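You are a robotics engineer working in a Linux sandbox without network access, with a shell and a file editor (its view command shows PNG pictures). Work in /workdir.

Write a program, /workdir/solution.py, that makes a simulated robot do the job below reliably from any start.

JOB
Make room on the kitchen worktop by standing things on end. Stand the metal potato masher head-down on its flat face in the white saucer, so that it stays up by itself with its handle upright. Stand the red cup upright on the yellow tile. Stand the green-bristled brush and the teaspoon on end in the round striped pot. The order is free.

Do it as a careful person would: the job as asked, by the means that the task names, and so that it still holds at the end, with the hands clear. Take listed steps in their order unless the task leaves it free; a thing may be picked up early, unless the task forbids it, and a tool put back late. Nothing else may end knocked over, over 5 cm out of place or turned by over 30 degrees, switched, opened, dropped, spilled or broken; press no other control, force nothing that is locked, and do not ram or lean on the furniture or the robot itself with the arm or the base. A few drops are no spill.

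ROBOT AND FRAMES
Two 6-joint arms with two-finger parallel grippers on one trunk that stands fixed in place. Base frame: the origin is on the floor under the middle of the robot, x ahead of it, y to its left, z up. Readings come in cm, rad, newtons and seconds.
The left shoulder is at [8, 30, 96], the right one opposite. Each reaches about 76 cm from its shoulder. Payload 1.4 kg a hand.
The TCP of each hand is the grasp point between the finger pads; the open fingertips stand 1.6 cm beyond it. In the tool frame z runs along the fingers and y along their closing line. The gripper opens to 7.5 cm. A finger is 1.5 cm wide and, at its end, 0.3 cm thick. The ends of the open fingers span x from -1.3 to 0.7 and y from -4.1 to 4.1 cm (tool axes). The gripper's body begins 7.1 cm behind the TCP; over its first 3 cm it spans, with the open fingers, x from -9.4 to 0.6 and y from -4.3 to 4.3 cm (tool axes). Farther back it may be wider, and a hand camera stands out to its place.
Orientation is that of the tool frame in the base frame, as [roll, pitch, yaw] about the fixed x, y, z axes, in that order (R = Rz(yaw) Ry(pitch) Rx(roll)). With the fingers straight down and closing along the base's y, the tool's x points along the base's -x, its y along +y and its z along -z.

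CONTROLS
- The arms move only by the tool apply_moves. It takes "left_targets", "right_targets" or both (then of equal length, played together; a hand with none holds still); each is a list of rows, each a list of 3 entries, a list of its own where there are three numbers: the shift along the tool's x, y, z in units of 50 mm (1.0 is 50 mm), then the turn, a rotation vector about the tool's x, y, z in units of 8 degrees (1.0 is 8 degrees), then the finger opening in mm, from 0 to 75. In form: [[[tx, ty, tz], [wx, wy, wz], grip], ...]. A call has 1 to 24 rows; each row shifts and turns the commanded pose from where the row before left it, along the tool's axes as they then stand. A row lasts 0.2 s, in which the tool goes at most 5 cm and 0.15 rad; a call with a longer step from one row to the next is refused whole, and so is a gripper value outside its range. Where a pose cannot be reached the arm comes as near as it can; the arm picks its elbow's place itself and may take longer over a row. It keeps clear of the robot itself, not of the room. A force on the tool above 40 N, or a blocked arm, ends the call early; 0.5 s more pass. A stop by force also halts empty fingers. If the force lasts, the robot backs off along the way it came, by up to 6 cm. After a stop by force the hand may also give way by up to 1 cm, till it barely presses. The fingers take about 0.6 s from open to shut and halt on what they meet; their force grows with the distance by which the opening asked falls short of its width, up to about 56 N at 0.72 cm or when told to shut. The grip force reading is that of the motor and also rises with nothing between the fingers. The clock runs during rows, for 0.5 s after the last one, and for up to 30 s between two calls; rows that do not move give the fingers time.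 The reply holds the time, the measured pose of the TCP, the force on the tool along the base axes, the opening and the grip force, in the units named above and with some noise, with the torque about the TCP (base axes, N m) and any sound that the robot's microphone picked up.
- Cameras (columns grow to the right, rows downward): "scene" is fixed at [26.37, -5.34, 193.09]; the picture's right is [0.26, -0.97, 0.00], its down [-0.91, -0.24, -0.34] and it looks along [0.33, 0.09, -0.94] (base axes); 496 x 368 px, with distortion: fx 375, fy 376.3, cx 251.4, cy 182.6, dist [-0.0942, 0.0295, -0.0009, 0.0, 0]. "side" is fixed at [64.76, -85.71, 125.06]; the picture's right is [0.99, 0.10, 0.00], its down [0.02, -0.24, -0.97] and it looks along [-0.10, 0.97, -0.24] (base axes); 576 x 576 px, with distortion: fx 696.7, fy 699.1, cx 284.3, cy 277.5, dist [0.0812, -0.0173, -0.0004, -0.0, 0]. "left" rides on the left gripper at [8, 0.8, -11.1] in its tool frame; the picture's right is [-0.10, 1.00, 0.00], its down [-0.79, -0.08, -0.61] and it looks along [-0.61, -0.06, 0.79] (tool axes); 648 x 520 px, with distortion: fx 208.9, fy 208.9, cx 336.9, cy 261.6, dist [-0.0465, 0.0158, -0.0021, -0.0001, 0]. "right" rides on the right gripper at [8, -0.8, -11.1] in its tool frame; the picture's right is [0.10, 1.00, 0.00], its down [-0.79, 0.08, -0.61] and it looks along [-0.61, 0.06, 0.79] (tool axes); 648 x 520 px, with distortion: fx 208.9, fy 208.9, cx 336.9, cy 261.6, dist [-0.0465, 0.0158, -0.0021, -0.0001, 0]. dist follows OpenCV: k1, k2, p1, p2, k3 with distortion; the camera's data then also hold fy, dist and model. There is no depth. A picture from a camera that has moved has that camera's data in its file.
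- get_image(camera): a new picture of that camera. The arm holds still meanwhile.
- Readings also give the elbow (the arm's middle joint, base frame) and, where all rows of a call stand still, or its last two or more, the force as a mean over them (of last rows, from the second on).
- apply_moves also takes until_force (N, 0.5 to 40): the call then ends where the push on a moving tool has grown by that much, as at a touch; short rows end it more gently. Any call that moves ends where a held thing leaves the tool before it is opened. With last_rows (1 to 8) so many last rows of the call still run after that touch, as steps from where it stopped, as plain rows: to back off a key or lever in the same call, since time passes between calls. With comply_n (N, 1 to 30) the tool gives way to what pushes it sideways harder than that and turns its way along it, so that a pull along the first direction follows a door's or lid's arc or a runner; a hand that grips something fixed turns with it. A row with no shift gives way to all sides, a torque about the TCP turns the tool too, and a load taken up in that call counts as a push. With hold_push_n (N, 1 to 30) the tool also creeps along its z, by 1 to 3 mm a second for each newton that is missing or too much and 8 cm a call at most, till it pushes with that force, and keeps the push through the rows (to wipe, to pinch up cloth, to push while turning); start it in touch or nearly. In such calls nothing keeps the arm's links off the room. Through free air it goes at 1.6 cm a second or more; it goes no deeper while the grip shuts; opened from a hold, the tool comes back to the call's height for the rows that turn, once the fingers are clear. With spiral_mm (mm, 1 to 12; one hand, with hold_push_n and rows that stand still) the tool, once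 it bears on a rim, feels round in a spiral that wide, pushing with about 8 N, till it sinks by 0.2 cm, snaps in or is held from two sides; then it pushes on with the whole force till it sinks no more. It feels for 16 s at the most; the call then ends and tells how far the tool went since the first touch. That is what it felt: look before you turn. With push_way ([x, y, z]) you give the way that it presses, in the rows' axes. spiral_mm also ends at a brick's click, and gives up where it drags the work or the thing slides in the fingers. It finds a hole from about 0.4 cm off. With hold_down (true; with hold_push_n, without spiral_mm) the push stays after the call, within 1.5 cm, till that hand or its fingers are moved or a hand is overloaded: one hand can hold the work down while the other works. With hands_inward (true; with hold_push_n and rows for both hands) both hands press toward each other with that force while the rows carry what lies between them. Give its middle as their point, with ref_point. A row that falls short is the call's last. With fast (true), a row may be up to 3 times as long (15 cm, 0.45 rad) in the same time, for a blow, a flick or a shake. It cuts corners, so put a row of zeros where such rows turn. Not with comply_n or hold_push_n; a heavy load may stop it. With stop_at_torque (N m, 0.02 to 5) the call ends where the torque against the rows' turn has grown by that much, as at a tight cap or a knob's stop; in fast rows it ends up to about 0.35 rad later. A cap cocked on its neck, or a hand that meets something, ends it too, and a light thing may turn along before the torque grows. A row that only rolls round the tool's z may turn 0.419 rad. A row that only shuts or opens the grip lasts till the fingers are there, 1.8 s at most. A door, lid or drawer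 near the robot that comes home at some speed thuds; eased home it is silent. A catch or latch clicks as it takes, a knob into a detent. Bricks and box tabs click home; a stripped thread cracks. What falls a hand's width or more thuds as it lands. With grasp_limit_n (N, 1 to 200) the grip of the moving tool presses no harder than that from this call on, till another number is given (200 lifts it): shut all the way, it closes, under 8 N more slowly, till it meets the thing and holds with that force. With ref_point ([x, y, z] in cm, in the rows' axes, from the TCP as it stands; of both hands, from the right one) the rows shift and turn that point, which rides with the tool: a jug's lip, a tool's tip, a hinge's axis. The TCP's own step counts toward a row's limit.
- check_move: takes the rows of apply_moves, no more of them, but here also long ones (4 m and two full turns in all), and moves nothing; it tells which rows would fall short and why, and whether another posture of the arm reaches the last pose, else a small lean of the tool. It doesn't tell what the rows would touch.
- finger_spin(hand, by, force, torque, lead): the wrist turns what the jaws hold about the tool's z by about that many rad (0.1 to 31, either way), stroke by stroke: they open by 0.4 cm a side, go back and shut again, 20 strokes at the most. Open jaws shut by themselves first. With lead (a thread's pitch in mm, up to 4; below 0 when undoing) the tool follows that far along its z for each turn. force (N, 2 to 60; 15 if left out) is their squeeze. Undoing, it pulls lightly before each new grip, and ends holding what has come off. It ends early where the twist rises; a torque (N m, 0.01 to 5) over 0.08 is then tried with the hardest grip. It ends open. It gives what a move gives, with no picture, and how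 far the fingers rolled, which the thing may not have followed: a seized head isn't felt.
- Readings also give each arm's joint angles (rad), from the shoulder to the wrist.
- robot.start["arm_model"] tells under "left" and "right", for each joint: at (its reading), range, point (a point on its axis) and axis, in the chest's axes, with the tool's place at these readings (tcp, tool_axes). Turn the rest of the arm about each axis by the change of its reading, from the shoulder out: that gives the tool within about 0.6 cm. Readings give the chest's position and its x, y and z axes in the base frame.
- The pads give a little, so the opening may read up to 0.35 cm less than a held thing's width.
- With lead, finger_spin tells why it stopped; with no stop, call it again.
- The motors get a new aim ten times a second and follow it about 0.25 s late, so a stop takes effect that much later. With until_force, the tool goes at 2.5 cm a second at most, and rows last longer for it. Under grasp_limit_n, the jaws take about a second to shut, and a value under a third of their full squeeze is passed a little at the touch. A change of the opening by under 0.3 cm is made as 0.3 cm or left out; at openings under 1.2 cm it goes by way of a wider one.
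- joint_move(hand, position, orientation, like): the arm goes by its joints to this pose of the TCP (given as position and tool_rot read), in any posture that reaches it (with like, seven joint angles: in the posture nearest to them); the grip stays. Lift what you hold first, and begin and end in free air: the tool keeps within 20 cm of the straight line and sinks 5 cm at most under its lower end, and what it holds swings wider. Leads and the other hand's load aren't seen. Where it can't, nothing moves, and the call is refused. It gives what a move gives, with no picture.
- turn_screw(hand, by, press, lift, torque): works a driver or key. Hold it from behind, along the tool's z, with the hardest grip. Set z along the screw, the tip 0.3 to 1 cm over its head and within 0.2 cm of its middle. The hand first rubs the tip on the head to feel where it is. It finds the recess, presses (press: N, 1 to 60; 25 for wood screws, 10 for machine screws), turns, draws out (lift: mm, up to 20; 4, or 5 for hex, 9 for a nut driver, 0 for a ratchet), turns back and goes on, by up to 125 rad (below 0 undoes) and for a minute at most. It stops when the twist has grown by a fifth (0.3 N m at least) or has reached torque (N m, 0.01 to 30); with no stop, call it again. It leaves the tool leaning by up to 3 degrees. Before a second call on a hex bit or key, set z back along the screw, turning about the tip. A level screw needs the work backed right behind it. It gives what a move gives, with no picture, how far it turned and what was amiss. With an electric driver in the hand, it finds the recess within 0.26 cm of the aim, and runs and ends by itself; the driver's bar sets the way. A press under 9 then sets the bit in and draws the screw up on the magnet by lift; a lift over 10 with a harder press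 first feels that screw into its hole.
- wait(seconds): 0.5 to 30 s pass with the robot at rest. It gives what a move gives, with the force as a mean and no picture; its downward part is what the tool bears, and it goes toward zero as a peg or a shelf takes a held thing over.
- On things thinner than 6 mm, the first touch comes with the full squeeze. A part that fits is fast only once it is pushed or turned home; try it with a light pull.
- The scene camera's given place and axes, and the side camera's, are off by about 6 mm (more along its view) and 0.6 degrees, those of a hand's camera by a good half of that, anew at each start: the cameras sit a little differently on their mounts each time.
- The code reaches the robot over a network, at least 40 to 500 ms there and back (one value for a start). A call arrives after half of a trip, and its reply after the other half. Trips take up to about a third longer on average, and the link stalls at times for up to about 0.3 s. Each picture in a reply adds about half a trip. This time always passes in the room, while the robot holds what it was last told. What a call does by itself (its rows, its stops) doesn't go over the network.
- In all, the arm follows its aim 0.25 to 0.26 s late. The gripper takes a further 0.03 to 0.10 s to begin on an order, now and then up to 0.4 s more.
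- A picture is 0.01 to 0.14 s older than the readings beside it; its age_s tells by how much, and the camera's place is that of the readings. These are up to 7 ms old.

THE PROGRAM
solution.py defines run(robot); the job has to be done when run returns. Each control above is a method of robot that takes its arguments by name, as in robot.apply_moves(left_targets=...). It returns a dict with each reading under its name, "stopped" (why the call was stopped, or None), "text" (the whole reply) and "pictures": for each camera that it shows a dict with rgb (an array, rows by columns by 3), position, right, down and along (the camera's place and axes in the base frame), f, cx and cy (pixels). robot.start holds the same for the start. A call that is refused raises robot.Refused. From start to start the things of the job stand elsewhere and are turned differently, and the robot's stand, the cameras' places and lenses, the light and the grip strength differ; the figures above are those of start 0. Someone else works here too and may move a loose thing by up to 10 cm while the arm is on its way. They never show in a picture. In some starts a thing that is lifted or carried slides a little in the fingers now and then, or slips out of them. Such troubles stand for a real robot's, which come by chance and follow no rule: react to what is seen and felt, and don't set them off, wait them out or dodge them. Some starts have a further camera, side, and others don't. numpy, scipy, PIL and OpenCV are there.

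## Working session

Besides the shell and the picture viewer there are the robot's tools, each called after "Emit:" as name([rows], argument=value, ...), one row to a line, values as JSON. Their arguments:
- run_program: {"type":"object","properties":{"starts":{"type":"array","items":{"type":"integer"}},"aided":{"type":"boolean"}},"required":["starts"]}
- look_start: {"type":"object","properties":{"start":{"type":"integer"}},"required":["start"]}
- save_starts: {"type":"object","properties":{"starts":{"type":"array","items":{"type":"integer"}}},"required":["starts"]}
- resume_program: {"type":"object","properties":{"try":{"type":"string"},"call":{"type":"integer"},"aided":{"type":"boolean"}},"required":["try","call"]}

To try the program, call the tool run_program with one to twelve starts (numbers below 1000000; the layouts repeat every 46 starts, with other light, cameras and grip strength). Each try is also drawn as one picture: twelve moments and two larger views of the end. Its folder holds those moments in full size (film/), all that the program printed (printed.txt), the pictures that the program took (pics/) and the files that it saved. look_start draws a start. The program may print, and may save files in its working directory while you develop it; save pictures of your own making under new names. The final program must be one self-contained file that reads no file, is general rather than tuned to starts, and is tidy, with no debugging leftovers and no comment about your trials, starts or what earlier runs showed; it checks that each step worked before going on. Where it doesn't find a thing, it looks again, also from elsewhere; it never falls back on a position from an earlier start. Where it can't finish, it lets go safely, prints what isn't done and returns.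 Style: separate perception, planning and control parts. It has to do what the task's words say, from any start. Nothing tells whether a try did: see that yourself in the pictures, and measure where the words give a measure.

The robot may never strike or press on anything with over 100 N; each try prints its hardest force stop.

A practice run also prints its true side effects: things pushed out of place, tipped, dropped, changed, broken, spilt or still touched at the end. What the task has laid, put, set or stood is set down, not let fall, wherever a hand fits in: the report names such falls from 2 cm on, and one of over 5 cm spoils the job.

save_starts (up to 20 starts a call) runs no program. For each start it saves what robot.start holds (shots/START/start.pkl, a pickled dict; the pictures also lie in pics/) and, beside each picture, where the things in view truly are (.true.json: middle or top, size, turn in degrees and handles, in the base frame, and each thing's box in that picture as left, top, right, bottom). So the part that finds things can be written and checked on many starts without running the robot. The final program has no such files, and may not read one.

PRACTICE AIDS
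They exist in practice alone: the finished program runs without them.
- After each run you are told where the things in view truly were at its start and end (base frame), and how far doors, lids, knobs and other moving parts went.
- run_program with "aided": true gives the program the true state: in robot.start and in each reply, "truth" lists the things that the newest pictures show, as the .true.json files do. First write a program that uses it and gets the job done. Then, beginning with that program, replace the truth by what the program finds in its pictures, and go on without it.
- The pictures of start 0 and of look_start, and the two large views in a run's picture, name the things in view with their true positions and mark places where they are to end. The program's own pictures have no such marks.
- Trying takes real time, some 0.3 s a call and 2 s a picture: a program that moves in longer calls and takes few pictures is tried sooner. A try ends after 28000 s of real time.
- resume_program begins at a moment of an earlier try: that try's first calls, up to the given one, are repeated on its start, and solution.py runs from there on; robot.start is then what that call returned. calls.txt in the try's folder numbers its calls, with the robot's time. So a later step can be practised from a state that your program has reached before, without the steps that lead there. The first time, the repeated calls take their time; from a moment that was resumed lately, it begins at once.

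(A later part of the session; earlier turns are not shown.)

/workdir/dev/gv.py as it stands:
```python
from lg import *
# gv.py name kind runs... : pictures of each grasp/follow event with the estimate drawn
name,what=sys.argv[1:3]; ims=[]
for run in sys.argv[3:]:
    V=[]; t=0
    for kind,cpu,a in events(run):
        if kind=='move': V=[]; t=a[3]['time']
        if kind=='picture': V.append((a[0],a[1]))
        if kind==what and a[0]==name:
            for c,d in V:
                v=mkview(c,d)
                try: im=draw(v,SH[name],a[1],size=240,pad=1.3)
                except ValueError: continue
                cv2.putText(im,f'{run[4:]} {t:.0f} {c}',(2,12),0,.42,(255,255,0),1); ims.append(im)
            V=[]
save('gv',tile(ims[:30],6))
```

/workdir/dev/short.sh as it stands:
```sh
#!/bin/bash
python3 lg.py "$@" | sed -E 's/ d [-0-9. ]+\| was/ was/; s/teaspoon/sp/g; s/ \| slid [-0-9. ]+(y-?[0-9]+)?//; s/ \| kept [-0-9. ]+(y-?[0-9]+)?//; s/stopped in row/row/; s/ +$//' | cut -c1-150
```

```bash
cd /workdir; ls runs; ls runs/011*
```

```text
004_start2
005_start13
005_start3
005_start7
006_start10
006_start9
007_start0
008_start12
008_start18
008_start3
008_start5
009_start0
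009_start1
009_start11
009_start4
009_start6
009_start8
010_start6
011_start46
011_start47
011_start52
011_start57
011_start68
011_start90
runs/011_start46:
calls.txt
film
film.png
log0.pkl
log1.pkl
pics
printed.txt
solution.py

runs/011_start47:
calls.txt
film
film.png
log0.pkl
log1.pkl
pics
printed.txt
solution.py

runs/011_start52:
calls.txt
film
film.png
log0.pkl
log1.pkl
pics
printed.txt
solution.py

runs/011_start57:
calls.txt
film
film.png
log0.pkl
log1.pkl
pics
printed.txt
solution.py

runs/011_start68:
calls.txt
film
film.png
log0.pkl
pics
printed.txt
solution.py

runs/011_start90:
calls.txt
film
film.png
log0.pkl
pics
printed.txt
solution.py
```

```bash
cd /workdir/dev; export OMP_NUM_THREADS=1 OPENBLAS_NUM_THREADS=1; cat lg.py; cat logger.py; bash short.sh 011_start52 gcs 0 400
```

```text
from data import *
def events(run):
    d=f'/workdir/runs/{run}' if os.path.exists(f'/workdir/runs/{run}') else glob.glob(f'/workdir/runs/{run}*')[0]
    for name in sorted(glob.glob(d+'/log*.pkl')):
        f=open(name,'rb')
        while True:
            try: yield pickle.load(f)
            except (EOFError,pickle.UnpicklingError): break
def mkview(c,d):
    v=View.__new__(View); v.camera=c; v.rgb=cv2.imdecode(d['jpg'],1); v.hidden=np.unpackbits(d['hidden'])[:v.rgb.size//3].reshape(v.rgb.shape[:2])>0
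    for k in('given','pose','joints','focal','centre','dist','wood'): setattr(v,k,d[k])
    v.cache=None; v.slack=np.zeros(6); v.features=[]; return v
MID={'cup':np.array([1.95,0,3]),'masher':np.array([0,0,13.5]),'teaspoon':np.array([0,0,.7]),'brush':np.array([0,0,.6]),'pot':np.array([0,0,5.9]),'saucer':np.array([0,0,.8]),'tile':np.array([0,0,.6]),'hob':np.array([0,0,2])}
f1=lambda v,p=1:' '.join(f'{x:.{p}f}' for x in np.ravel(v))
def timeline(run,what='mpsfg',t0=0,t1=1e9):
    T={}; t=0; call=0; npic=-1; last={}; A={h:Arm(h) for h in HANDS}; arms=dict(A)
    for kind,cpu,a in events(run):
        o=None
        def err(name,P):
            if NAMES[name] not in T: return '?'
            e=T[NAMES[name]]; return f1(apply(P,MID[name])-e['centre'])+(f" y{(np.arctan2(P[1,0],P[0,0])/DEG-e['yaw']+180)%360-180:.0f}" if name not in('pot','saucer','hob') else '')
        if kind=='move':
            h,aim,g,r=a; t=r['time']; call+=1; P=readpose(r,h); last[h]=P; tw=unscrew(inverse(P)@aim); Q=arms[h].tool(A[h].joints(P))
            if 'm' in what: o=f"#{call} {h[0]} {f1(origin(Q))} lag {f1(origin(aim)-origin(P))} {f1(tw[3:]/DEG)} g{g:.0f}/{r[h+'_grip_width']} F{f1(r[h+'_force'],0)} {r['stopped'] or ''}"
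        elif kind=='cal': arms={h:Arm(h,a[0][Calibration.SPAN[h]][:12]) for h in HANDS}
        elif kind=='picture':
            npic+=1; call+=1; ch=''
            for e in a[2] or []:
                if e['name'] in NAMES.values() and 'centre' in e:
                    if e['name'] in T and np.abs(np.subtract(T[e['name']]['centre'],e['centre'])).max()>.25: ch+=f" {e['name'][-6:]}->{f1(e['centre'])} y{e['yaw']:.0f}"
                    T[e['name']]=e
            if 'p' in what or ch and 'c' in what: o=f"pic{npic} {a[0]}{ch}"
        elif kind in('search','follow'):
            if kind[0] in what: o=f"{kind} {a[0]} err {err(a[0],a[1])} q {f1(a[2:4],2)}"
        elif kind=='grasp':
            if 'g' in what: o=f"grasp {a[0]} err {err(a[0],a[1])} q {f1(a[2:4],2)} d {f1(a[4][:3])} {f1(a[4][3:]/DEG,0)} | was {err(a[0],a[5])} | kept {err(a[0],a[6])} | slid {err(a[0],a[7])} sc {f1(a[8:10])} tilt {np.arccos(abs(a[1][2,2 if a[0] in ('cup','masher') else 0]))/DEG:.0f}/{T.get(NAMES[a[0]],{}).get('tilt',0):.0f}"
        elif kind=='mosaic': o=f"mosaic {[err('teaspoon',p) for p in a[0]]} {f1(a[1],2)}" if 's' in what else None
        elif kind=='plan': H=a[2]; o=f"PLAN {a[0]} {a[1]} cost {H['cost']:.1f} {'berth' if a[3] else 'layby'} tcp {f1(origin(H['tools']))} z {f1(H['tools'][:3,2],2)}"
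        elif kind=='gripped': o=f"GRIPPED {a[0]} w{a[2]} err {err(a[0],a[3]@a[4])}"
        elif kind=='release': o=f"RELEASE {a[0]} at {f1(origin(a[1]))}"
        elif kind=='fingers': o=f"fingers {a[0]} {f1(origin(a[1]),2)} q {f1(a[2:],2)}" if 's' in what else None
        else: o=f"{kind.upper()} {a}"
        if o and t0<=t<=t1: print(f'{t:.0f} {o}')

def survey(run,upto=None):
    """views up to the first calibration (or picture number), with calibrated poses, and truth"""
    V=[]; T={}
    for kind,cpu,a in events(run):
        if kind=='picture':
            v=mkview(a[0],a[1]); V.append(v)
            for e in a[2] or []:
                if 'centre' in e: T[e['name']]=e
            v.T=dict(T)
        if kind=='cal':
            for v,p in zip(V,a[1]): v.pose=p
            if upto is None or len(V)>upto: return V,T,a
    return V,T,None
if __name__=='__main__': timeline(sys.argv[1],sys.argv[2],*map(float,sys.argv[3:]))
# ---- dev only
import pickle as _pk, time as _tm, traceback as _tb, resource as _rs, os as _os
_F=[open('log0.pkl','wb')]; _T0=_tm.time(); _CAP=750
class _Cap(BaseException): pass
def note(kind,*a):
    if kind=='picture':
        c,v,t=a; a=(c,dict(given=v.given,pose=v.pose,joints=v.joints,focal=v.focal,centre=v.centre,dist=v.dist,wood=v.wood,hidden=np.packbits(v.hidden),jpg=cv2.imencode('.png',v.rgb,[cv2.IMWRITE_PNG_COMPRESSION,1])[1]),t)
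    if kind=='move': a=a[:3]+({**{k:x for k,x in a[3].items() if k!='pictures'},'wall':_tm.time()-_T0},)
    if kind=='plan': a=a[:2]+(vars(a[2]),)+a[3:]
    if _F[-1].tell()>35e6: _F.append(open(f'log{len(_F)}.pkl','wb'))
    _pk.dump((kind,_tm.process_time(),a),_F[-1]); _F[-1].flush()
    if kind=='move' and (a[3]['time']>_CAP or _os.path.exists('/workdir/STOP')): raise _Cap
def run(robot):
    cv2.setNumThreads(1)
    j=Job(robot); C=j.eyes.calibration; adj=C.adjust
    def adjust(t):
        adj(t); note('cal',C.errors,[v.pose for v in C.views],len(C.matches),C.mounts)
    C.adjust=adjust
    try: j.run()
    except _Cap: print('CAP')
    finally: print('cpu',round(_tm.process_time()),'MB',_rs.getrusage(0).ru_maxrss//1024,'wall',round(_tm.time()-_T0))
77 fingers left -0.15 0.14 -0.37 q 1.00 0.33
77 fingers right -0.56 -0.26 -0.27 q 1.00 0.30
77 search hob err 0.3 -0.3 0.0 q 3.71 0.50
77 search pot err 0.2 0.2 0.0 q 3.03 0.41
77 search saucer err -0.2 -0.1 0.0 q 5.00 0.37
77 search tile err 0.1 0.3 0.0 y180 q 4.57 0.52
77 search masher err 0.0 0.2 0.0 y-0 q 4.00 0.42
77 search cup err 0.3 0.4 0.0 y-2 q 3.38 0.36
77 search brush err 0.0 0.1 0.0 y-0 q 4.69 0.37
77 mosaic ['0.4 0.3 0.0 y3', '6.6 6.3 0.0 y-159', '2.6 -1.5 0.0 y39'] 0.58 0.43 0.40
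77 search sp err 0.2 -0.2 0.0 y0 q 4.88 0.17
77 PLAN masher left cost 1.4 berth tcp 0.0 0.0 18.5 z 0.91 -0.41 0.00
93 GRIPPED masher w0.45 err 0.1 0.1 0.1 y-24
108 pic16 right masher->74.5 22.6 111.6 y-5
108 search saucer err 0.3 -0.2 0.0 q 1.60 0.11
108 grasp masher err 0.2 0.3 5.8 y-1 q 1.68 0.14 was 0.1 0.2 -0.1 y1 sc 4.7 18.0 tilt 3/0
108 SETBACK ('the masher or its place has shifted',)
122 pic19 right masher->74.7 22.9 105.4 y12
122 search saucer err 0.1 0.5 0.0 q 1.00 0.23
122 grasp masher err -0.3 -0.1 -0.1 y-2 q 1.27 0.32 was 0.4 -0.0 5.6 y-1 sc 15.0 29.9 tilt 2/2
122 SETBACK ('the masher or its place has shifted',)
136 pic22 right masher->75.5 22.6 110.6 y4
136 grasp masher err -0.3 0.4 0.4 y-2 q 1.29 0.31 was -0.2 0.3 0.0 y-2 sc 31.8 29.9 tilt 0/0
142 pic25 right masher->75.5 22.8 106.8 y4
142 grasp masher err -0.2 0.3 0.3 y-2 q 1.06 0.37 was -0.3 0.2 0.4 y-2 sc 31.6 29.9 tilt 1/0
148 pic27 left masher->75.4 22.6 105.0 y3
148 LEAN (array([-0.02, -0.02,  0.  ]),)
148 RELEASE masher at 75.4 23.1 91.9
152 search masher err -0.6 -0.2 -0.0 y2 q 2.01 0.27
157 search masher err 0.5 -0.1 -0.0 y179 q 0.63 0.35
162 search masher err 0.1 -0.1 -0.0 y-1 q 1.62 0.33
162 PLAN cup right cost 1.0 berth tcp -0.1 -0.2 4.6 z 0.43 0.75 -0.50
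177 GRIPPED cup w6.37 err 0.4 0.3 0.1 y-1
183 pic37 right ee cup->68.0 -10.5 98.2 y-38
188 RELEASE cup at 67.6 -8.8 92.3
192 pic39 right ee cup->68.9 -10.0 95.2 y-33
192 search cup err -2.6 0.1 0.0 y-106 q 1.19 0.19
192 PLAN sp left cost 2.1 berth tcp -6.0 0.0 1.5 z 0.34 -0.00 -0.94
204 mosaic ['0.1 0.5 0.0 y-3', '7.1 6.0 0.0 y-165', '1.9 -1.2 0.0 y27'] 0.50 0.39 0.37
204 search sp err 0.1 0.5 0.0 y-2 q 1.50 0.18
208 mosaic ['0.4 0.5 0.0 y3', '7.1 6.3 0.0 y-165', '2.1 -1.2 0.0 y33'] 0.51 0.36 0.33
208 search sp err 0.1 0.6 0.0 y-3 q 1.00 0.19
214 GRIPPED sp w0.82 err 0.2 -0.4 0.3 y-0
230 pic45 right aspoon->48.3 -2.0 112.1 y126
230 grasp sp err 0.2 0.1 0.3 y3 q 1.60 0.19 was 0.5 -0.2 0.4 y-6 sc 11.1 14.6 tilt 6/83
237 pic48 right aspoon->48.5 -2.5 106.2 y120
237 grasp sp err 0.4 0.1 0.3 y2 q 0.90 0.24 was 0.4 0.2 0.3 y0 sc 8.5 9.8 tilt 9/82
242 RELEASE sp at 49.3 -3.0 98.5
247 pic50 left aspoon->48.8 -3.0 98.3 y114
247 mosaic ['-12.2 9.8 -6.6 y-30', '-11.5 19.0 -6.6 y156', '-9.7 10.0 -6.6 y0'] 0.36 0.26 0.25
247 search sp err -13.1 8.5 -6.4 y-24 q 1.52 0.26
256 mosaic ['-6.7 3.8 -6.6 y156', '-7.2 -5.5 -6.6 y-30', '-8.7 -5.0 -6.6 y-48'] 0.13 0.12 0.11
260 mosaic ['-12.2 9.8 -6.6 y-30', '-9.7 10.3 -6.6 y0', '16.5 0.5 -6.6 y-108'] 0.29 0.20 0.18
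265 mosaic ['-12.2 9.8 -6.6 y-30', '-8.7 18.0 -6.6 y120', '16.0 0.3 -6.6 y-108'] 0.23 0.17 0.16
271 mosaic ['-12.2 9.8 -6.6 y-30', '-8.7 18.0 -6.6 y120', '-9.5 10.5 -6.6 y6'] 0.26 0.20 0.19
276 mosaic ['-12.0 9.8 -6.6 y-30', '11.8 -6.5 -6.6 y-24', '-12.5 19.0 -6.6 y168'] 0.25 0.23 0.21
282 mosaic ['11.8 -6.2 -6.6 y-24', '-12.0 9.8 -6.6 y-24', '-12.5 19.0 -6.6 y162'] 0.22 0.21 0.18
285 mosaic ['7.0 8.0 -6.6 y66', '-1.7 6.8 -6.6 y-96', '-1.7 10.3 -6.6 y-138'] 0.25 0.24 0.24
290 mosaic ['7.0 8.0 -6.6 y66', '-1.7 6.8 -6.6 y-96', '-1.7 10.3 -6.6 y-138'] 0.24 0.23 0.23
294 mosaic ['27.8 9.5 -6.6 y-96', '7.0 8.0 -6.6 y66', '-1.7 6.5 -6.6 y-90'] 0.25 0.24 0.23
298 mosaic ['27.8 9.5 -6.6 y-96', '7.0 8.0 -6.6 y66', '-1.7 6.5 -6.6 y-90'] 0.25 0.24 0.23
304 mosaic ['16.0 0.0 -6.6 y-108', '20.0 26.8 -6.6 y-30', '12.0 -5.0 -6.6 y-30'] 0.23 0.22 0.19
309 mosaic ['16.0 0.0 -6.6 y-108', '20.0 26.8 -6.6 y-30', '12.0 -5.0 -6.6 y-30'] 0.23 0.22 0.19
314 mosaic ['-1.5 6.3 -6.6 y-96', '7.3 7.8 -6.6 y66', '16.0 0.0 -6.6 y-108'] 0.27 0.26 0.23
318 mosaic ['-1.5 6.3 -6.6 y-96', '7.0 7.8 -6.6 y66', '16.0 0.0 -6.6 y-108'] 0.27 0.26 0.23
324 mosaic ['3.3 12.0 -6.6 y132', '20.0 26.5 -6.6 y-30', '12.3 -4.0 -6.6 y-30'] 0.31 0.22 0.21
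324 search sp err 4.0 14.3 -6.4 y129 q 4.55 0.18
331 PLAN sp left cost 10.2 berth tcp -5.7 0.3 -0.5 z 0.27 -0.37 0.89
336 mosaic ['-2.7 5.8 -6.6 y-108', '4.5 2.0 -6.6 y12', '-1.5 9.0 -6.6 y-156'] 0.24 0.21 0.19
340 mosaic ['7.0 26.5 -6.6 y150', '1.0 10.3 -6.6 y168', '-3.0 5.5 -6.6 y-108'] 0.21 0.20 0.20
347 GRIPPED sp w0.0 err 9.0 13.4 -5.2 y169
351 SETBACK ('the fingers did not close on the sp',)
355 pic71 scene  brush->58.6 17.5 91.6 y81
360 mosaic ['16.8 0.5 -6.6 y-108', '8.5 7.8 -6.6 y-24', '7.0 8.3 -6.6 y-42'] 0.17 0.16 0.16
365 mosaic ['16.8 0.5 -6.6 y-108', '8.5 7.8 -6.6 y-24', '7.0 8.0 -6.6 y-42'] 0.17 0.17 0.17
369 mosaic ['20.0 26.8 -6.6 y-30', '1.5 8.3 -6.6 y0', '16.5 0.3 -6.6 y-114'] 0.23 0.22 0.22
374 mosaic ['1.5 8.3 -6.6 y0', '20.0 26.8 -6.6 y-30', '16.5 0.3 -6.6 y-114'] 0.23 0.23 0.22
379 mosaic ['8.0 8.0 -6.6 y-24', '27.8 10.3 -6.6 y-108', '20.0 26.8 -6.6 y-30'] 0.23 0.23 0.23
385 mosaic ['27.8 10.3 -6.6 y-108', '8.0 8.0 -6.6 y-24', '20.0 26.8 -6.6 y-30'] 0.23 0.23 0.23
390 mosaic ['8.0 8.0 -6.6 y-24', '6.3 8.5 -6.6 y-48', '20.0 26.8 -6.6 y-30'] 0.24 0.23 0.23
395 mosaic ['8.0 8.0 -6.6 y-24', '20.0 26.8 -6.6 y-30', '6.3 8.5 -6.6 y-48'] 0.24 0.23 0.23
400 mosaic ['8.5 26.0 -6.6 y-48', '8.0 8.0 -6.6 y-24', '6.3 8.5 -6.6 y-48'] 0.24 0.24 0.23
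```

```bash
cd /workdir/dev; export OMP_NUM_THREADS=1 OPENBLAS_NUM_THREADS=1; python3 gv.py masher grasp 011_start52 011_start47 011_start57; cat fake.py; cat data.py
```

```text
"""offline kinematic simulator: fake robot + eyes from truth.  fake.py "(layouts)" [v]"""
from data import *
import sol, io, contextlib
cv2.setNumThreads(1)
class Refused(Exception): pass
class FakeRobot:
    Refused=Refused
    def __init__(s,n,trouble=0):
        s.start=load(n); t=truth(n); s.rng=np.random.default_rng(n); s.trouble=trouble
        s.true={k:tpose(k,t[NAMES[k]]) for k in NAMES if NAMES[k] in t}
        s.arms={h:Arm(h) for h in HANDS}; s.aim={h:readpose(s.start,h) for h in HANDS}; s.q={h:s.arms[h].joints(s.aim[h]) for h in HANDS}
        s.w={h:7.5 for h in HANDS}; s.held={}; s.t=0; s.calls=0; s.pics=0; s.gap=(9,''); s.inpot=set()
    def apply_moves(s,**k):
        (key,rows),=k.items(); h=key.split('_')[0]; A=s.arms[h]; s.calls+=1; s.t+=.8; stop=None; Q=[]
        if len(rows)>24 or any(np.linalg.norm(r[0])>1 or np.linalg.norm(r[1])*8*DEG>.15 or not 0<=r[2]<=75 for r in rows): raise Refused('long')
        for t,w,g in rows:
            s.t+=.2; s.aim[h]=s.aim[h]@screw(np.r_[np.array(t)*5,np.array(w)*8*DEG]); c=A.joints(s.aim[h]); H=Motion.FRICTION*s.rng.uniform(.6,1.6,6)
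            s.q[h]=np.clip(s.q[h],c-H,c+H); T=A.tool(s.q[h]); Q.append(s.q[h])
            if h in s.held:
                k,G=s.held[h]; s.true[k]=T@G
                if g>0:
                    del s.held[h]; s.settle(k)
                elif s.rng.uniform()<s.trouble*.01 and s.true[k][2,3]>92.5:
                    if s.rng.uniform()<.5: del s.held[h]; s.settle(k,True); stop='left the tool'; s.w[h]=0; s.aim[h]=T; break
                    s.held[h]=k,screw(s.rng.normal(size=6)*[.7,0,.7,0,.12,0])@G
            elif g==0 and s.w[h]>0:
                k=min(('masher','cup','teaspoon','brush'),key=lambda k:SH[k].distance(apply(inverse(s.true[k]),origin(T))))
                if SH[k].distance(apply(inverse(s.true[k]),origin(T)))<(3.3 if k=='cup' else 1.8):
                    s.held[h]=k,inverse(s.plan.hold.seated); s.w[h]={'masher':.44,'cup':6.3,'teaspoon':.6,'brush':s.plan.hold.width}[k]
            if h not in s.held: s.w[h]=g/10
        if len(rows)>5 and s.job.world.hob.pose is not None or s.job.world.hob.pose is None: s.check(h,np.array(Q))
        r={'stopped':stop,'time':s.t}
        for h in HANDS:
            T=s.arms[h].tool(s.q[h]); r.update({h+'_position':origin(T),h+'_tool_rot':Rotation.from_matrix(T[:3,:3]).as_euler('xyz'),h+'_grip_width':s.w[h]})
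        return r
    def check(s,h,Q):
        sp=Space(s.job.eyes,h); sp.boxes=np.concatenate([Space.KITCHEN[1:]+origin(s.true['hob']),Space.TRUNK])
        sp.things=[Thing(SH[k],pose=P) for k,P in s.true.items() if k!='hob' and k not in s.inpot and not(h in s.held and s.held[h][0]==k) and k!=getattr(s,'target',0)]
        g=sp.clearance(Q,s.w[h]).min()
        if g<s.gap[0]: s.gap=(g,f'{h[0]}@{s.t:.0f}')
    def settle(s,k,slip=False):
        P=s.true[k]; low=apply(P,SH[k].hull); low=low[low[:,2].argmin()]
        if k in('teaspoon','brush') and np.linalg.norm(low[:2]-s.true['pot'][:2,3])<3: s.inpot.add(k); return
        R=SH[k].rests; r=R[np.argmax(R[:,2,:3]@P[2,:3])]
        if slip: r=R[s.rng.integers(len(R))]
        L=P@inverse(r); z=91+sum(t*(apart(L,s.true[b])<d) for b,d,t in(('tile',5,1.2),('saucer',3,.45)))
        s.true[k]=shift(*L[:2,3],z)@turn('z',np.arctan2(L[1,0],L[0,0]))@r
def simulate(n,trouble=0,verbose=False):
    R=FakeRobot(n,trouble); log=[]
    def note(kind,*a):
        if kind=='plan': R.plan=Plan(a[1],a[2],None); R.target=a[0]; log.append(f'{a[0][:3]}:{a[1][0]}{a[2].cost:.1f}{"" if a[3] else ">"}')
        if kind=='setback': log.append(f'[{R.t:.0f} {a[0][:44]}]')
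        if verbose and kind=='move': print(f'{R.t:.0f}',a[0][0],f1(origin(a[1])),a[2])
    sol.note=note; j=R.job=Job(R); W=j.world
    def see(cams=(),*w):
        R.pics+=len(cams)
        for th in [W.hob]+W.loose:
            if th.hand: th.pose=R.true[th.name]
            elif not th.stowed and th.name in R.true: th.pose,th.lost=R.true[th.name],False
        return []
    def pic(c): R.pics+=1
    def fg(th,v,tool): th.grasp=R.held[th.hand][1]
    j.eyes.picture=pic; j.eyes.calibrate=j.eyes.look=see; W.follow_grasp=fg; W.lean=lambda *a:np.zeros(3)
    t=time.process_time(); o=io.StringIO()
    with contextlib.redirect_stdout(sys.stdout if verbose else o): j.run()
    print(n,'OK' if 'All four' in o.getvalue() else 'FAIL',f'move {R.t:.0f}s calls {R.calls} pics {R.pics} cpu {time.process_time()-t:.0f} gap {R.gap[0]:.1f}{R.gap[1]}',' '.join(log),flush=True)
f1=lambda v,p=1:' '.join(f'{x:.{p}f}' for x in np.ravel(v))
if __name__=='__main__':
    for n in eval(sys.argv[1]): simulate(n,float(sys.argv[2]) if len(sys.argv)>2 else 0,len(sys.argv)>3)
    import resource; print('MB',resource.getrusage(0).ru_maxrss//1024)
from cal1 import *
NAMES={'masher':'potato masher','cup':'coffee cup','teaspoon':'teaspoon','brush':'pastry brush','pot':'striped pot','saucer':'dishwasher tablet saucer','tile':'tile trivet','hob':'hob front left knob'}
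SH={s.name:s for s in (f() for f in (masher_shape,cup_shape,spoon_shape,brush_shape,pot_shape,saucer_shape,tile_shape,hob_shape))}
def tpose(name,t):
    T=shift(*t['centre'][:2],91)
    if name in('hob','pot','saucer'): return T
    return T@turn('z',t['yaw']*DEG)@shift(-1.95*(name=='cup'),0,0)
RUNS=('006_start9','006_start10','005_start7','005_start13','005_start3')
def oldrun(run):
    C=pickle.load(open(f'../runs/{run}/cal.pkl','rb')); n=int(run.split('start')[1])
    for v in C.views:
        v.cache=None
        v.hidden[:]=False
        if v.camera in HANDS:
            v.hide_blocks([apply(inverse(C.mount(v.camera)),b) for b in Body.blocks(7.5)])
            v.hide_balls(Body.centres(C.arms[v.camera].links(v.joints),7.5)[Body.LINKS],Body.RADII[Body.LINKS])
        v.balance(np.array([5,.17,.25],np.float32))
        v.true={k:tpose(k,t) for k in NAMES for t in (v.truth or []) if t['name']==NAMES[k]}
    return C
def draw(v,shape,T,size=300,pad=1.25):
    loc=inverse(v.pose)@T; c=origin(inverse(loc)); P,Tn,A,B,N=shape.edges.transpose(1,0,2); ray=P-c
    n=np.cross(Tn,ray); d=np.linalg.norm(n,axis=1); n=n/d[:,None]; ext=np.hypot((A*n).sum(1),(B*n).sum(1)); ext=ext/np.sqrt(np.maximum(1-(ext/d)**2,.1))
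    vis=(N*ray).sum(1)<=0; uv=v.pixels(apply(loc,P+n*ext[:,None]))[vis]
    lo,hi=uv.min(0),uv.max(0); s=size/max((hi-lo).max()*pad,20); m=(lo+hi)/2
    M=np.array([[s,0,size/2-s*m[0]],[0,s,size/2-s*m[1]]],float)
    rgb=np.where(v.hidden[...,None],v.rgb//2+np.array([0,0,60],np.uint8),v.rgb)
    im=cv2.warpAffine(rgb,M,(size,size),flags=cv2.INTER_CUBIC)
    for p in uv: cv2.circle(im,tuple(np.rint((M@np.r_[p,1])*16).astype(int).tolist()),18,(0,255,255),-1,cv2.LINE_AA,4)
    return np.ascontiguousarray(im[::-1,::-1]) if v.camera in HANDS else im
```

View /workdir/view/gv.jpg

```text
The path /workdir/view/gv.jpg does not exist. Please provide a valid path.
```

```bash
ls /workdir/view | head -50; grep -n "def save" -A6 /workdir/dev/*.py | head -20
```

```text
gv.png
scenes.png
sides.png
t.png
z.png
z2.png
/workdir/dev/common.py:6:def save(name,rgb): cv2.imwrite(f'/workdir/view/{name}.png',np.ascontiguousarray(rgb[:,:,::-1]))
/workdir/dev/common.py-7-def tile(ims,cols):
/workdir/dev/common.py-8-    h=max(i.shape[0] for i in ims); w=max(i.shape[1] for i in ims)
/workdir/dev/common.py-9-    rows=(len(ims)+cols-1)//cols
/workdir/dev/common.py-10-    out=np.zeros((rows*h,cols*w,3),np.uint8)
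/workdir/dev/common.py-11-    for k,i in enumerate(ims): out[k//cols*h:k//cols*h+i.shape[0],k%cols*w:k%cols*w+i.shape[1]]=i
/workdir/dev/common.py-12-    return out
```

View /workdir/view/gv.png

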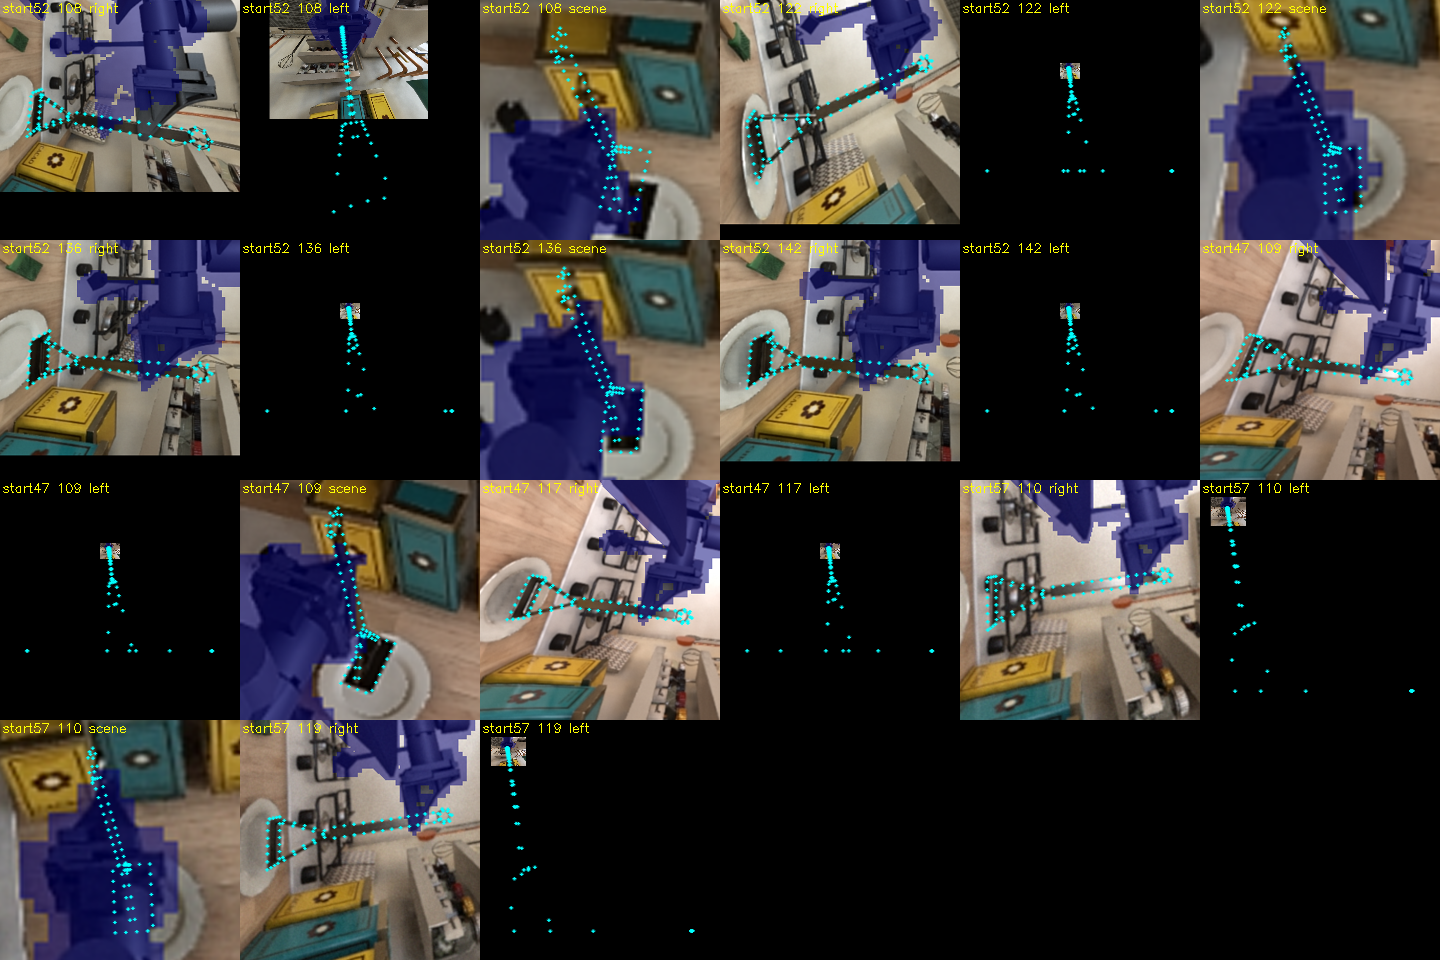

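```bash
cd /workdir/dev; export OMP_NUM_THREADS=1 OPENBLAS_NUM_THREADS=1; bash short.sh 011_start52 mp 93 124; cat ../src/p3*.py ../src/p4*.py
```

```text
94 #48 l 62.2 2.4 110.9 lag -0.3 -0.2 2.6 -0.1 -3.0 -0.4 g0/0.45 F1 -1 -4
96 #49 l 62.1 2.3 112.7 lag -0.3 -0.2 2.8 -0.0 -3.7 -0.2 g0/0.45 F3 1 -2
99 #50 l 74.5 22.8 116.7 lag 0.3 0.1 0.6 -0.2 -1.5 -0.1 g0/0.45 F-13 1 -6
101 #51 r 24.5 -44.6 114.0 lag -0.2 0.2 -0.1 -0.1 1.0 -0.2 g75/7.5 F3 1 2
106 #52 r 56.0 8.5 110.6 lag -0.1 0.2 0.4 1.0 -0.3 -1.0 g75/7.5 F8 4 3
108 #53 r 58.5 9.7 115.8 lag 0.5 -0.1 -0.8 -0.8 0.2 0.4 g75/7.5 F-6 -3 -4
108 pic16 right masher->74.5 22.6 111.6 y-5
108 pic17 left
108 pic18 scene
108 SETBACK ('the masher or its place has shifted',)
115 #57 r 29.6 -48.2 114.2 lag -0.5 0.1 -0.2 0.7 0.8 0.6 g75/7.5 F3 -1 5
117 #58 l 74.9 22.8 110.4 lag 0.1 -0.3 -0.1 -0.2 -0.9 -0.5 g0/0.45 F-0 1 2
122 #59 r 62.6 -3.2 108.9 lag 0.1 0.2 -0.3 -0.4 -0.4 -0.1 g75/7.5 F-4 -2 -1
122 pic19 right masher->74.7 22.9 105.4 y12
122 pic20 left
122 pic21 scene
122 SETBACK ('the masher or its place has shifted',)
# ======================================================================
# Perception: pictures and the cameras' calibration
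# ======================================================================

def sample(image, uv):
    """Values of a float image at an array of pixels; nan off the picture."""
    flat = uv.reshape(-1, 2)
    padded = np.concatenate([flat, np.zeros((1024 - len(flat) % 1024, 2), np.float32)])
    values = cv2.remap(image, padded.reshape(-1, 1024, 2), None, cv2.INTER_LINEAR,
                       borderValue=(np.nan,) * 4)
    values = values.reshape((-1,) + image.shape[2:])
    return values[:len(flat)].reshape(uv.shape[:-1] + image.shape[2:])


def overlaps(rays, centres, radii):
    """Whether unit rays from the origin meet any of some balls."""
    least = np.sqrt(np.maximum(np.sum(centres ** 2, -1) - radii ** 2, 0))
    return (rays @ np.swapaxes(centres, -1, -2) > least[..., None, :]).any(-1)


def in_sight(points, centre, radius):
    """Whether a ball leaves points in sight from the origin."""
    length = np.einsum("...i,...i", points, points)
    ahead = np.einsum("...i,...i", points, centre)
    share = np.clip(ahead / length, 0, 1)
    return np.sum(centre ** 2, -1) - share * (2 * ahead - share * length) > radius ** 2


class View:
    """A picture with its lens, the camera's given pose and its calibrated pose."""

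    # Lowest and highest lightness, redness and yellowness, as logarithms against the wood.
    COLOURS = {"wood": ((-0.5, -0.08, -0.1), (0.4, 0.13, 0.22)),
               "white": ((-0.6, -0.3, -0.5), (9, -0.05, -0.07)),
               "pale": ((-1.2, -0.3, -0.5), (9, 0.05, 0.05)),
               "steel": ((-9, -0.25, -0.4), (-0.2, 0.13, 0.25)),
               "dark": ((-9, -0.3, -0.6), (-0.5, 0.2, 0.3)),
               "red": ((-9, 0.25, -9), (9, 9, 9)),
               "yellow": ((-0.9, -0.25, 0.2), (9, 0.12, 9)),
               "green": ((-9, -9, -0.3), (9, -0.23, 9))}
    SOFTNESS = np.array([0.3, 0.06, 0.08], np.float32)

    def __init__(self, camera, picture):
        self.camera = camera
        self.rgb = np.ascontiguousarray(picture["rgb"][..., :3], np.uint8)
        self.focal = (picture["f"], picture.get("fy", picture["f"]))
        self.centre = (picture["cx"], picture["cy"])
        self.dist = [float(d) for d in picture.get("dist", np.zeros(5))]
        u, _, vt = np.linalg.svd(np.array([picture[k] for k in ("right", "down", "along")]).T)
        self.given = shift(picture["position"])
        self.given[:3, :3] = u @ vt
        self.pose = self.given
        self.joints = None
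        self.slack = np.zeros(6)
        self.hidden = np.zeros(self.rgb.shape[:2], bool)
        self.features = []
        self.wood = np.zeros(3, np.float32)
        self.cache = None

    def pixels(self, local):
        """Pixels of points in the camera's frame; those behind it fall off the picture."""
        depth = np.maximum(local[..., 2], 1e-3)
        x, y = local[..., 0] / depth, local[..., 1] / depth
        r = np.minimum(x * x + y * y, 6)
        k1, k2, p1, p2 = self.dist[:4]
        gain = 1 + r * (k1 + k2 * r) + 2 * (p1 * y + p2 * x)
        uv = np.stack([(x * gain + p2 * r) * self.focal[0] + self.centre[0],
                       (y * gain + p1 * r) * self.focal[1] + self.centre[1]], -1)
        return np.clip(uv, -3000, 3000).astype(np.float32)

    def project(self, points):
        return self.pixels((points - origin(self.pose)) @ self.pose[:3, :3])

    def shadow(self, blocks):
        """The pixels that convex blocks cover, given their corners in the camera's frame."""
        mask = np.zeros(self.hidden.shape, np.uint8)
        for corners in blocks:
            outline = cv2.convexHull(np.rint(self.pixels(corners)).astype(np.int32))
            cv2.fillConvexPoly(mask, outline, 1)
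        return cv2.dilate(mask, np.ones((5, 5), np.uint8)) > 0

    def hide_balls(self, centres, radii):
        height, width = self.hidden.shape
        rows, columns = grid(np.arange(1.5, height, 4), np.arange(1.5, width, 4))
        plane = cv2.undistortPoints((np.c_[columns, rows][:, None] - self.centre) / self.focal,
                                    np.eye(3), np.array(self.dist))[:, 0]
        covered = overlaps(unit(np.c_[plane, np.ones(len(plane))]),
                           apply(inverse(self.pose), centres), radii)
        coarse = covered.reshape(len(np.unique(rows)), -1).astype(np.uint8)
        self.hidden |= cv2.resize(coarse, (width, height), interpolation=cv2.INTER_NEAREST) > 0

    def tones(self):
        """Lightness, redness and yellowness; nan where the robot is in the way."""
        if self.cache is None:
            smooth = cv2.GaussianBlur(self.rgb.astype(np.float32), (0, 0), 0.7)
            mix = np.array([(1 / 3, 1 / 3, 1 / 3), (1, -1, 0), (0.5, 0.5, -1)], np.float32)
            self.cache = cv2.transform(cv2.log(smooth + 20), mix)
            self.cache[self.hidden] = np.nan
        return self.cache

    def balance(self, otherwise):
        """Take the tone of the worktop's wood from this picture, if it shows enough of it."""
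        x, y = grid(np.arange(38, 80.0), np.arange(-30, 30.0))
        tones = sample(self.tones(), self.project(np.c_[x, y, np.full(len(x), WORKTOP)]))
        tones = tones[np.isfinite(tones[:, 0])]
        woody = tones[(np.abs(tones[:, 1:] - otherwise[1:]) < (0.13, 0.22)).all(1)]
        self.wood = np.median(woody, 0) if len(woody) > 150 else otherwise

    def colour(self, name, uv):
        """How well pixels have a colour, from 0 to 1."""
        tones = sample(self.tones(), uv)
        low, high = np.float32(self.COLOURS[name]) + self.wood
        inside = np.minimum(tones - low, high - tones) / self.SOFTNESS
        return np.clip(np.minimum.reduce([inside[..., n] for n in range(3)]) + 0.5, 0, 1)

    def like(self, other):
        return self.camera == other.camera and offset(self.pose, other.pose, 20) < 7


def merged(fresh, older):
    """Fresh views with the newest of those older ones that are unlike them."""
    return fresh + [old for old in older if not any(old.like(view) for view in fresh)][:12]


class Calibration:
    """Finds where the cameras and hands truly are, by bundle adjustment.

    The readings come from the motors and are degrees off. Texture on the worktop and
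    the wall is matched between pictures, and the offsets and sag of the joints, the
    cameras' mounts and a little slack for each picture are fitted to the matches.
    """

    # Planes on which pictures are straightened for matching: corner, steps, size.
    PLANES = (((100, 65, WORKTOP), (0, -0.2, 0), (-0.2, 0, 0), (600, 350)),
              ((92, 75, 150), (0, -0.25, 0), (0, 0, -0.25), (560, 260)))
    # Expected sizes of the errors: of an arm and its camera's mount, the scene camera, a picture.
    ARM_SPREAD = np.r_[np.array([0.7, 0.5, 0.5, 3, 2, 3, 0.2, 0.2, 0.2]) * DEG, np.full(3, 0.2),
                       np.full(3, 0.3), np.full(3, 0.2 * DEG)]
    SCENE_SPREAD = np.r_[0.5, 0.5, 0.8, np.full(3, 0.5 * DEG)]
    SLACK_SPREAD = np.r_[np.full(3, 0.06), np.full(3, 0.15 * DEG)]
    SPAN = {"left": slice(0, 18), "right": slice(18, 36), "scene": slice(36, 42)}
    MATCH_NOISE, FINGER_NOISE = 0.005, 0.03
    FIRST, PARTNERS, MATCHES_PER_PAIR = 13, (8, 4), 70

    def __init__(self, mounts):
        self.mounts = mounts
        self.errors = np.zeros(42)
        self.arms = {hand: Arm(hand) for hand in HANDS}
        self.fingertips = {}
        self.views = []
        self.matches = np.zeros((0, 9))

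    def mount(self, hand):
        return self.mounts[hand] @ screw(self.errors[self.SPAN[hand]][12:])

    def _camera_poses(self, views, errors, slack):
        """Poses of views that one camera took."""
        camera = views[0].camera
        if camera not in HANDS:
            return np.array([view.given for view in views]) @ screw(errors)
        tools = Arm(camera, errors[:12]).tool([view.joints for view in views])
        return tools @ screw(slack) @ self.mounts[camera] @ screw(errors[12:])

    def place(self, view):
        """Give a view its pose from what is known so far."""
        if view.camera in HANDS and view.joints is None:
            view.joints = Arm(view.camera).joints(view.given @ inverse(self.mounts[view.camera]))
        errors = self.errors[self.SPAN[view.camera]]
        view.pose = self._camera_poses([view], errors, view.slack)[0]

    def _features(self, view, plane):
        """Rays, descriptors and places of the features on a straightened picture."""
        corner, across, down = (np.array(v, float) for v in plane[:3])
        cols, rows = np.meshgrid(*map(np.arange, plane[3]))
        uv = view.project(corner + cols[..., None] * across + rows[..., None] * down)
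        grey = cv2.cvtColor(view.rgb, cv2.COLOR_RGB2GRAY)
        flat = cv2.remap(grey, uv, None, cv2.INTER_CUBIC, borderMode=cv2.BORDER_REPLICATE)
        free = cv2.remap((~view.hidden).astype(np.uint8), uv, None, cv2.INTER_NEAREST)
        sift = cv2.SIFT_create(contrastThreshold=0.012)
        found = sift.detect(flat, cv2.erode(free, np.ones((9, 9), np.uint8)))
        keys = list({key.pt: key for key in found}.values())
        if len(keys) < 5:
            return None
        for key in keys:
            key.angle = 0
        keys, words = sift.compute(flat, keys)
        spots = np.array([key.pt for key in keys]) - 0.25
        places = corner + spots[:, :1] * across + spots[:, 1:] * down
        rays = unit(apply(inverse(view.pose), places))
        return rays, np.sqrt(words / words.sum(1, keepdims=True)), places.astype(np.float32)

    def _match(self, i, j):
        """Rows of: both views' numbers, both rays, and a flag for lying on the worktop."""
        rows = [np.zeros((0, 9))]
        for a, b in zip(self.views[i].features, self.views[j].features):
            if a is None or b is None:
                continue
            cost = 2 - 2 * a[1] @ b[1].T
            gap = np.sum(a[2] ** 2, 1)[:, None] + np.sum(b[2] ** 2, 1) - 2 * a[2] @ b[2].T
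            cost[gap > 14 ** 2] = 9
            best, lowest = cost.argmin(1), np.partition(cost, 1, 1)
            mutual = cost.argmin(0)[best] == np.arange(len(best))
            good = np.flatnonzero(mutual & (lowest[:, 0] < np.minimum(0.2, 0.55 * lowest[:, 1])))
            good = good[np.linspace(0, len(good) - 1, min(len(good), self.MATCHES_PER_PAIR),
                                    dtype=int)]
            rows.append(np.c_[np.tile([i, j], (len(good), 1)), a[0][good], b[0][best[good]],
                              self._bare(self.views[i], a[2][good])])
        return np.concatenate(rows)

    @staticmethod
    def _bare(view, places):
        """Whether places on a matching plane are plain wood of the worktop."""
        near = (places[:, 2] == WORKTOP) & (places[:, 0] > 38) & (places[:, 0] < 78)
        around = view.project(places[:, None] + ring(0.7, 0, 6)[0])
        return near & (view.colour("wood", around).mean(1) > 0.8)

    def add(self, view):
        """Match a view with the first ones, unless one like it is already there."""
        if any(view.like(old) for old in self.views):
            return
        view.features = [self._features(view, plane) for plane in self.PLANES]
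        new = len(self.views)
        self.views.append(view)
        olds = sorted({*range(min(new, self.FIRST)), *range(max(new - 2, 0), new)})
        pairs = [self._match(new, old) for old in olds
                 if np.linalg.norm(origin(view.pose) - origin(self.views[old].pose)) > 2.5]
        pairs.sort(key=len, reverse=True)
        count = self.PARTNERS[new > self.FIRST]
        with_scene = [pair for pair in pairs[count:] if len(pair) and pair[0, 1] == 0]
        self.matches = np.concatenate([self.matches] + pairs[:count] + with_scene)

    def _misfit(self, p1, a, p2, b):
        """Angles by which matches miss: across their epipolar line, and along it
        if they lie on the worktop."""
        base = p2 - p1 + 1e-6
        n1, n2 = np.cross(base, a), np.cross(base, b)
        across = np.sum(n1 * b, 1) / np.sqrt(np.sum(n1 ** 2 + n2 ** 2, 1))
        level = unit(base[:, :2])
        spots, blur = [], 0
        for p, ray in ((p1, a), (p2, b)):
            fall = np.minimum(ray[:, 2], -0.05)
            length = (WORKTOP - p[:, 2]) / fall
            spots.append(p[:, :2] + ray[:, :2] * length[:, None])
            blur = blur + length ** 2 * (1 + (np.sum(ray[:, :2] * level, 1) / fall) ** 2)
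        return np.stack([across, np.sum((spots[0] - spots[1]) * level, 1) / np.sqrt(blur)])

    def _match_equations(self, tolerance):
        """Weighted misfits and their derivatives by a small twist of each camera."""
        poses = np.array([view.pose for view in self.views])
        ends = self.matches[:, :2].astype(int).T
        rays = (self.matches[:, 2:5], self.matches[:, 5:8])

        def place(camera_poses, end):
            pose = camera_poses[ends[end]]
            return origin(pose), np.einsum("nij,nj->ni", pose[:, :3, :3], rays[end])

        first, second = place(poses, 0), place(poses, 1)
        misfit = self._misfit(*first, *second)
        nudged = [poses @ screw(step) for step in np.eye(6) * 1e-6]
        slopes = np.stack([self._misfit(*place(p, 0), *second) for p in nudged]
                          + [self._misfit(*first, *place(p, 1)) for p in nudged], -1)
        weight = 1 / (1 + np.cumsum(misfit ** 2, 0) / tolerance ** 2) / self.MATCH_NOISE
        weight[1] *= self.matches[:, 8]
        slopes = (slopes - misfit[..., None]) * weight[..., None] / 1e-6
        columns = np.tile((ends.T[:, :, None] * 6 + np.arange(6)).ravel(), 2)
        matrix = sparse.csr_matrix((slopes.ravel(), columns, np.arange(0, slopes.size + 1, 12)),
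                                   shape=(misfit.size, 6 * len(poses)))
        return (matrix.T @ matrix).toarray(), matrix.T @ (misfit * weight).ravel()

    def _pose_slopes(self):
        """Derivatives of the views' poses by the errors and by their slack."""
        count = len(self.views)
        slopes = np.zeros((count, 6, 42 + 6 * count))
        for camera, span in self.SPAN.items():
            numbers = [n for n, view in enumerate(self.views) if view.camera == camera]
            if not numbers:
                continue
            views, errors = [self.views[n] for n in numbers], self.errors[span]
            slack = np.array([view.slack for view in views])
            nudged = [self._camera_poses(views, errors + step, slack)
                      for step in np.eye(len(errors)) * 1e-6]
            nudged += [self._camera_poses(views, errors, slack + step) for step in np.eye(6) * 1e-6]
            twists = unscrew(inverse(np.array([view.pose for view in views])) @ np.array(nudged))
            for n, twist in zip(numbers, twists.transpose(1, 2, 0) / 1e-6):
                slopes[n, :, span] = twist[:, :-6]
                slopes[n, :, 42 + 6 * n:48 + 6 * n] = twist[:, -6:]
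        return slopes.reshape(6 * count, -1)

    def adjust(self, tolerances):
        """One Gauss-Newton step for each tolerance, beyond which a match counts as wrong."""
        spread = np.r_[self.ARM_SPREAD, self.ARM_SPREAD, self.SCENE_SPREAD,
                       np.tile(self.SLACK_SPREAD, len(self.views))]
        for tolerance in tolerances if len(self.matches) else ():
            x = np.concatenate([self.errors] + [view.slack for view in self.views])
            chain = self._pose_slopes()
            normal, gradient = self._match_equations(tolerance)
            normal = chain.T @ normal @ chain + np.diag(spread ** -2)
            gradient = chain.T @ gradient + x / spread ** 2
            for hand, (point, seen) in self.fingertips.items():
                part = slice(self.SPAN[hand].start + 12, self.SPAN[hand].stop)
                nudged = self.mounts[hand] @ screw(x[part] + np.eye(6) * 1e-6)
                now = apply(inverse(self.mount(hand)), point)
                slopes = (apply(inverse(nudged), point) - now).T / 1e-6 / self.FINGER_NOISE
                normal[part, part] += slopes.T @ slopes
                gradient[part] += slopes.T @ (now - seen) / self.FINGER_NOISE
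            x -= np.linalg.solve(normal, gradient)
            self.errors = x[:42]
            self.arms = {hand: Arm(hand, x[self.SPAN[hand]][:12]) for hand in HANDS}
            for view, slack in zip(self.views, x[42:].reshape(-1, 6)):
                view.slack = slack
                errors = self.errors[self.SPAN[view.camera]]
                view.pose = self._camera_poses([view], errors, slack)[0]
```

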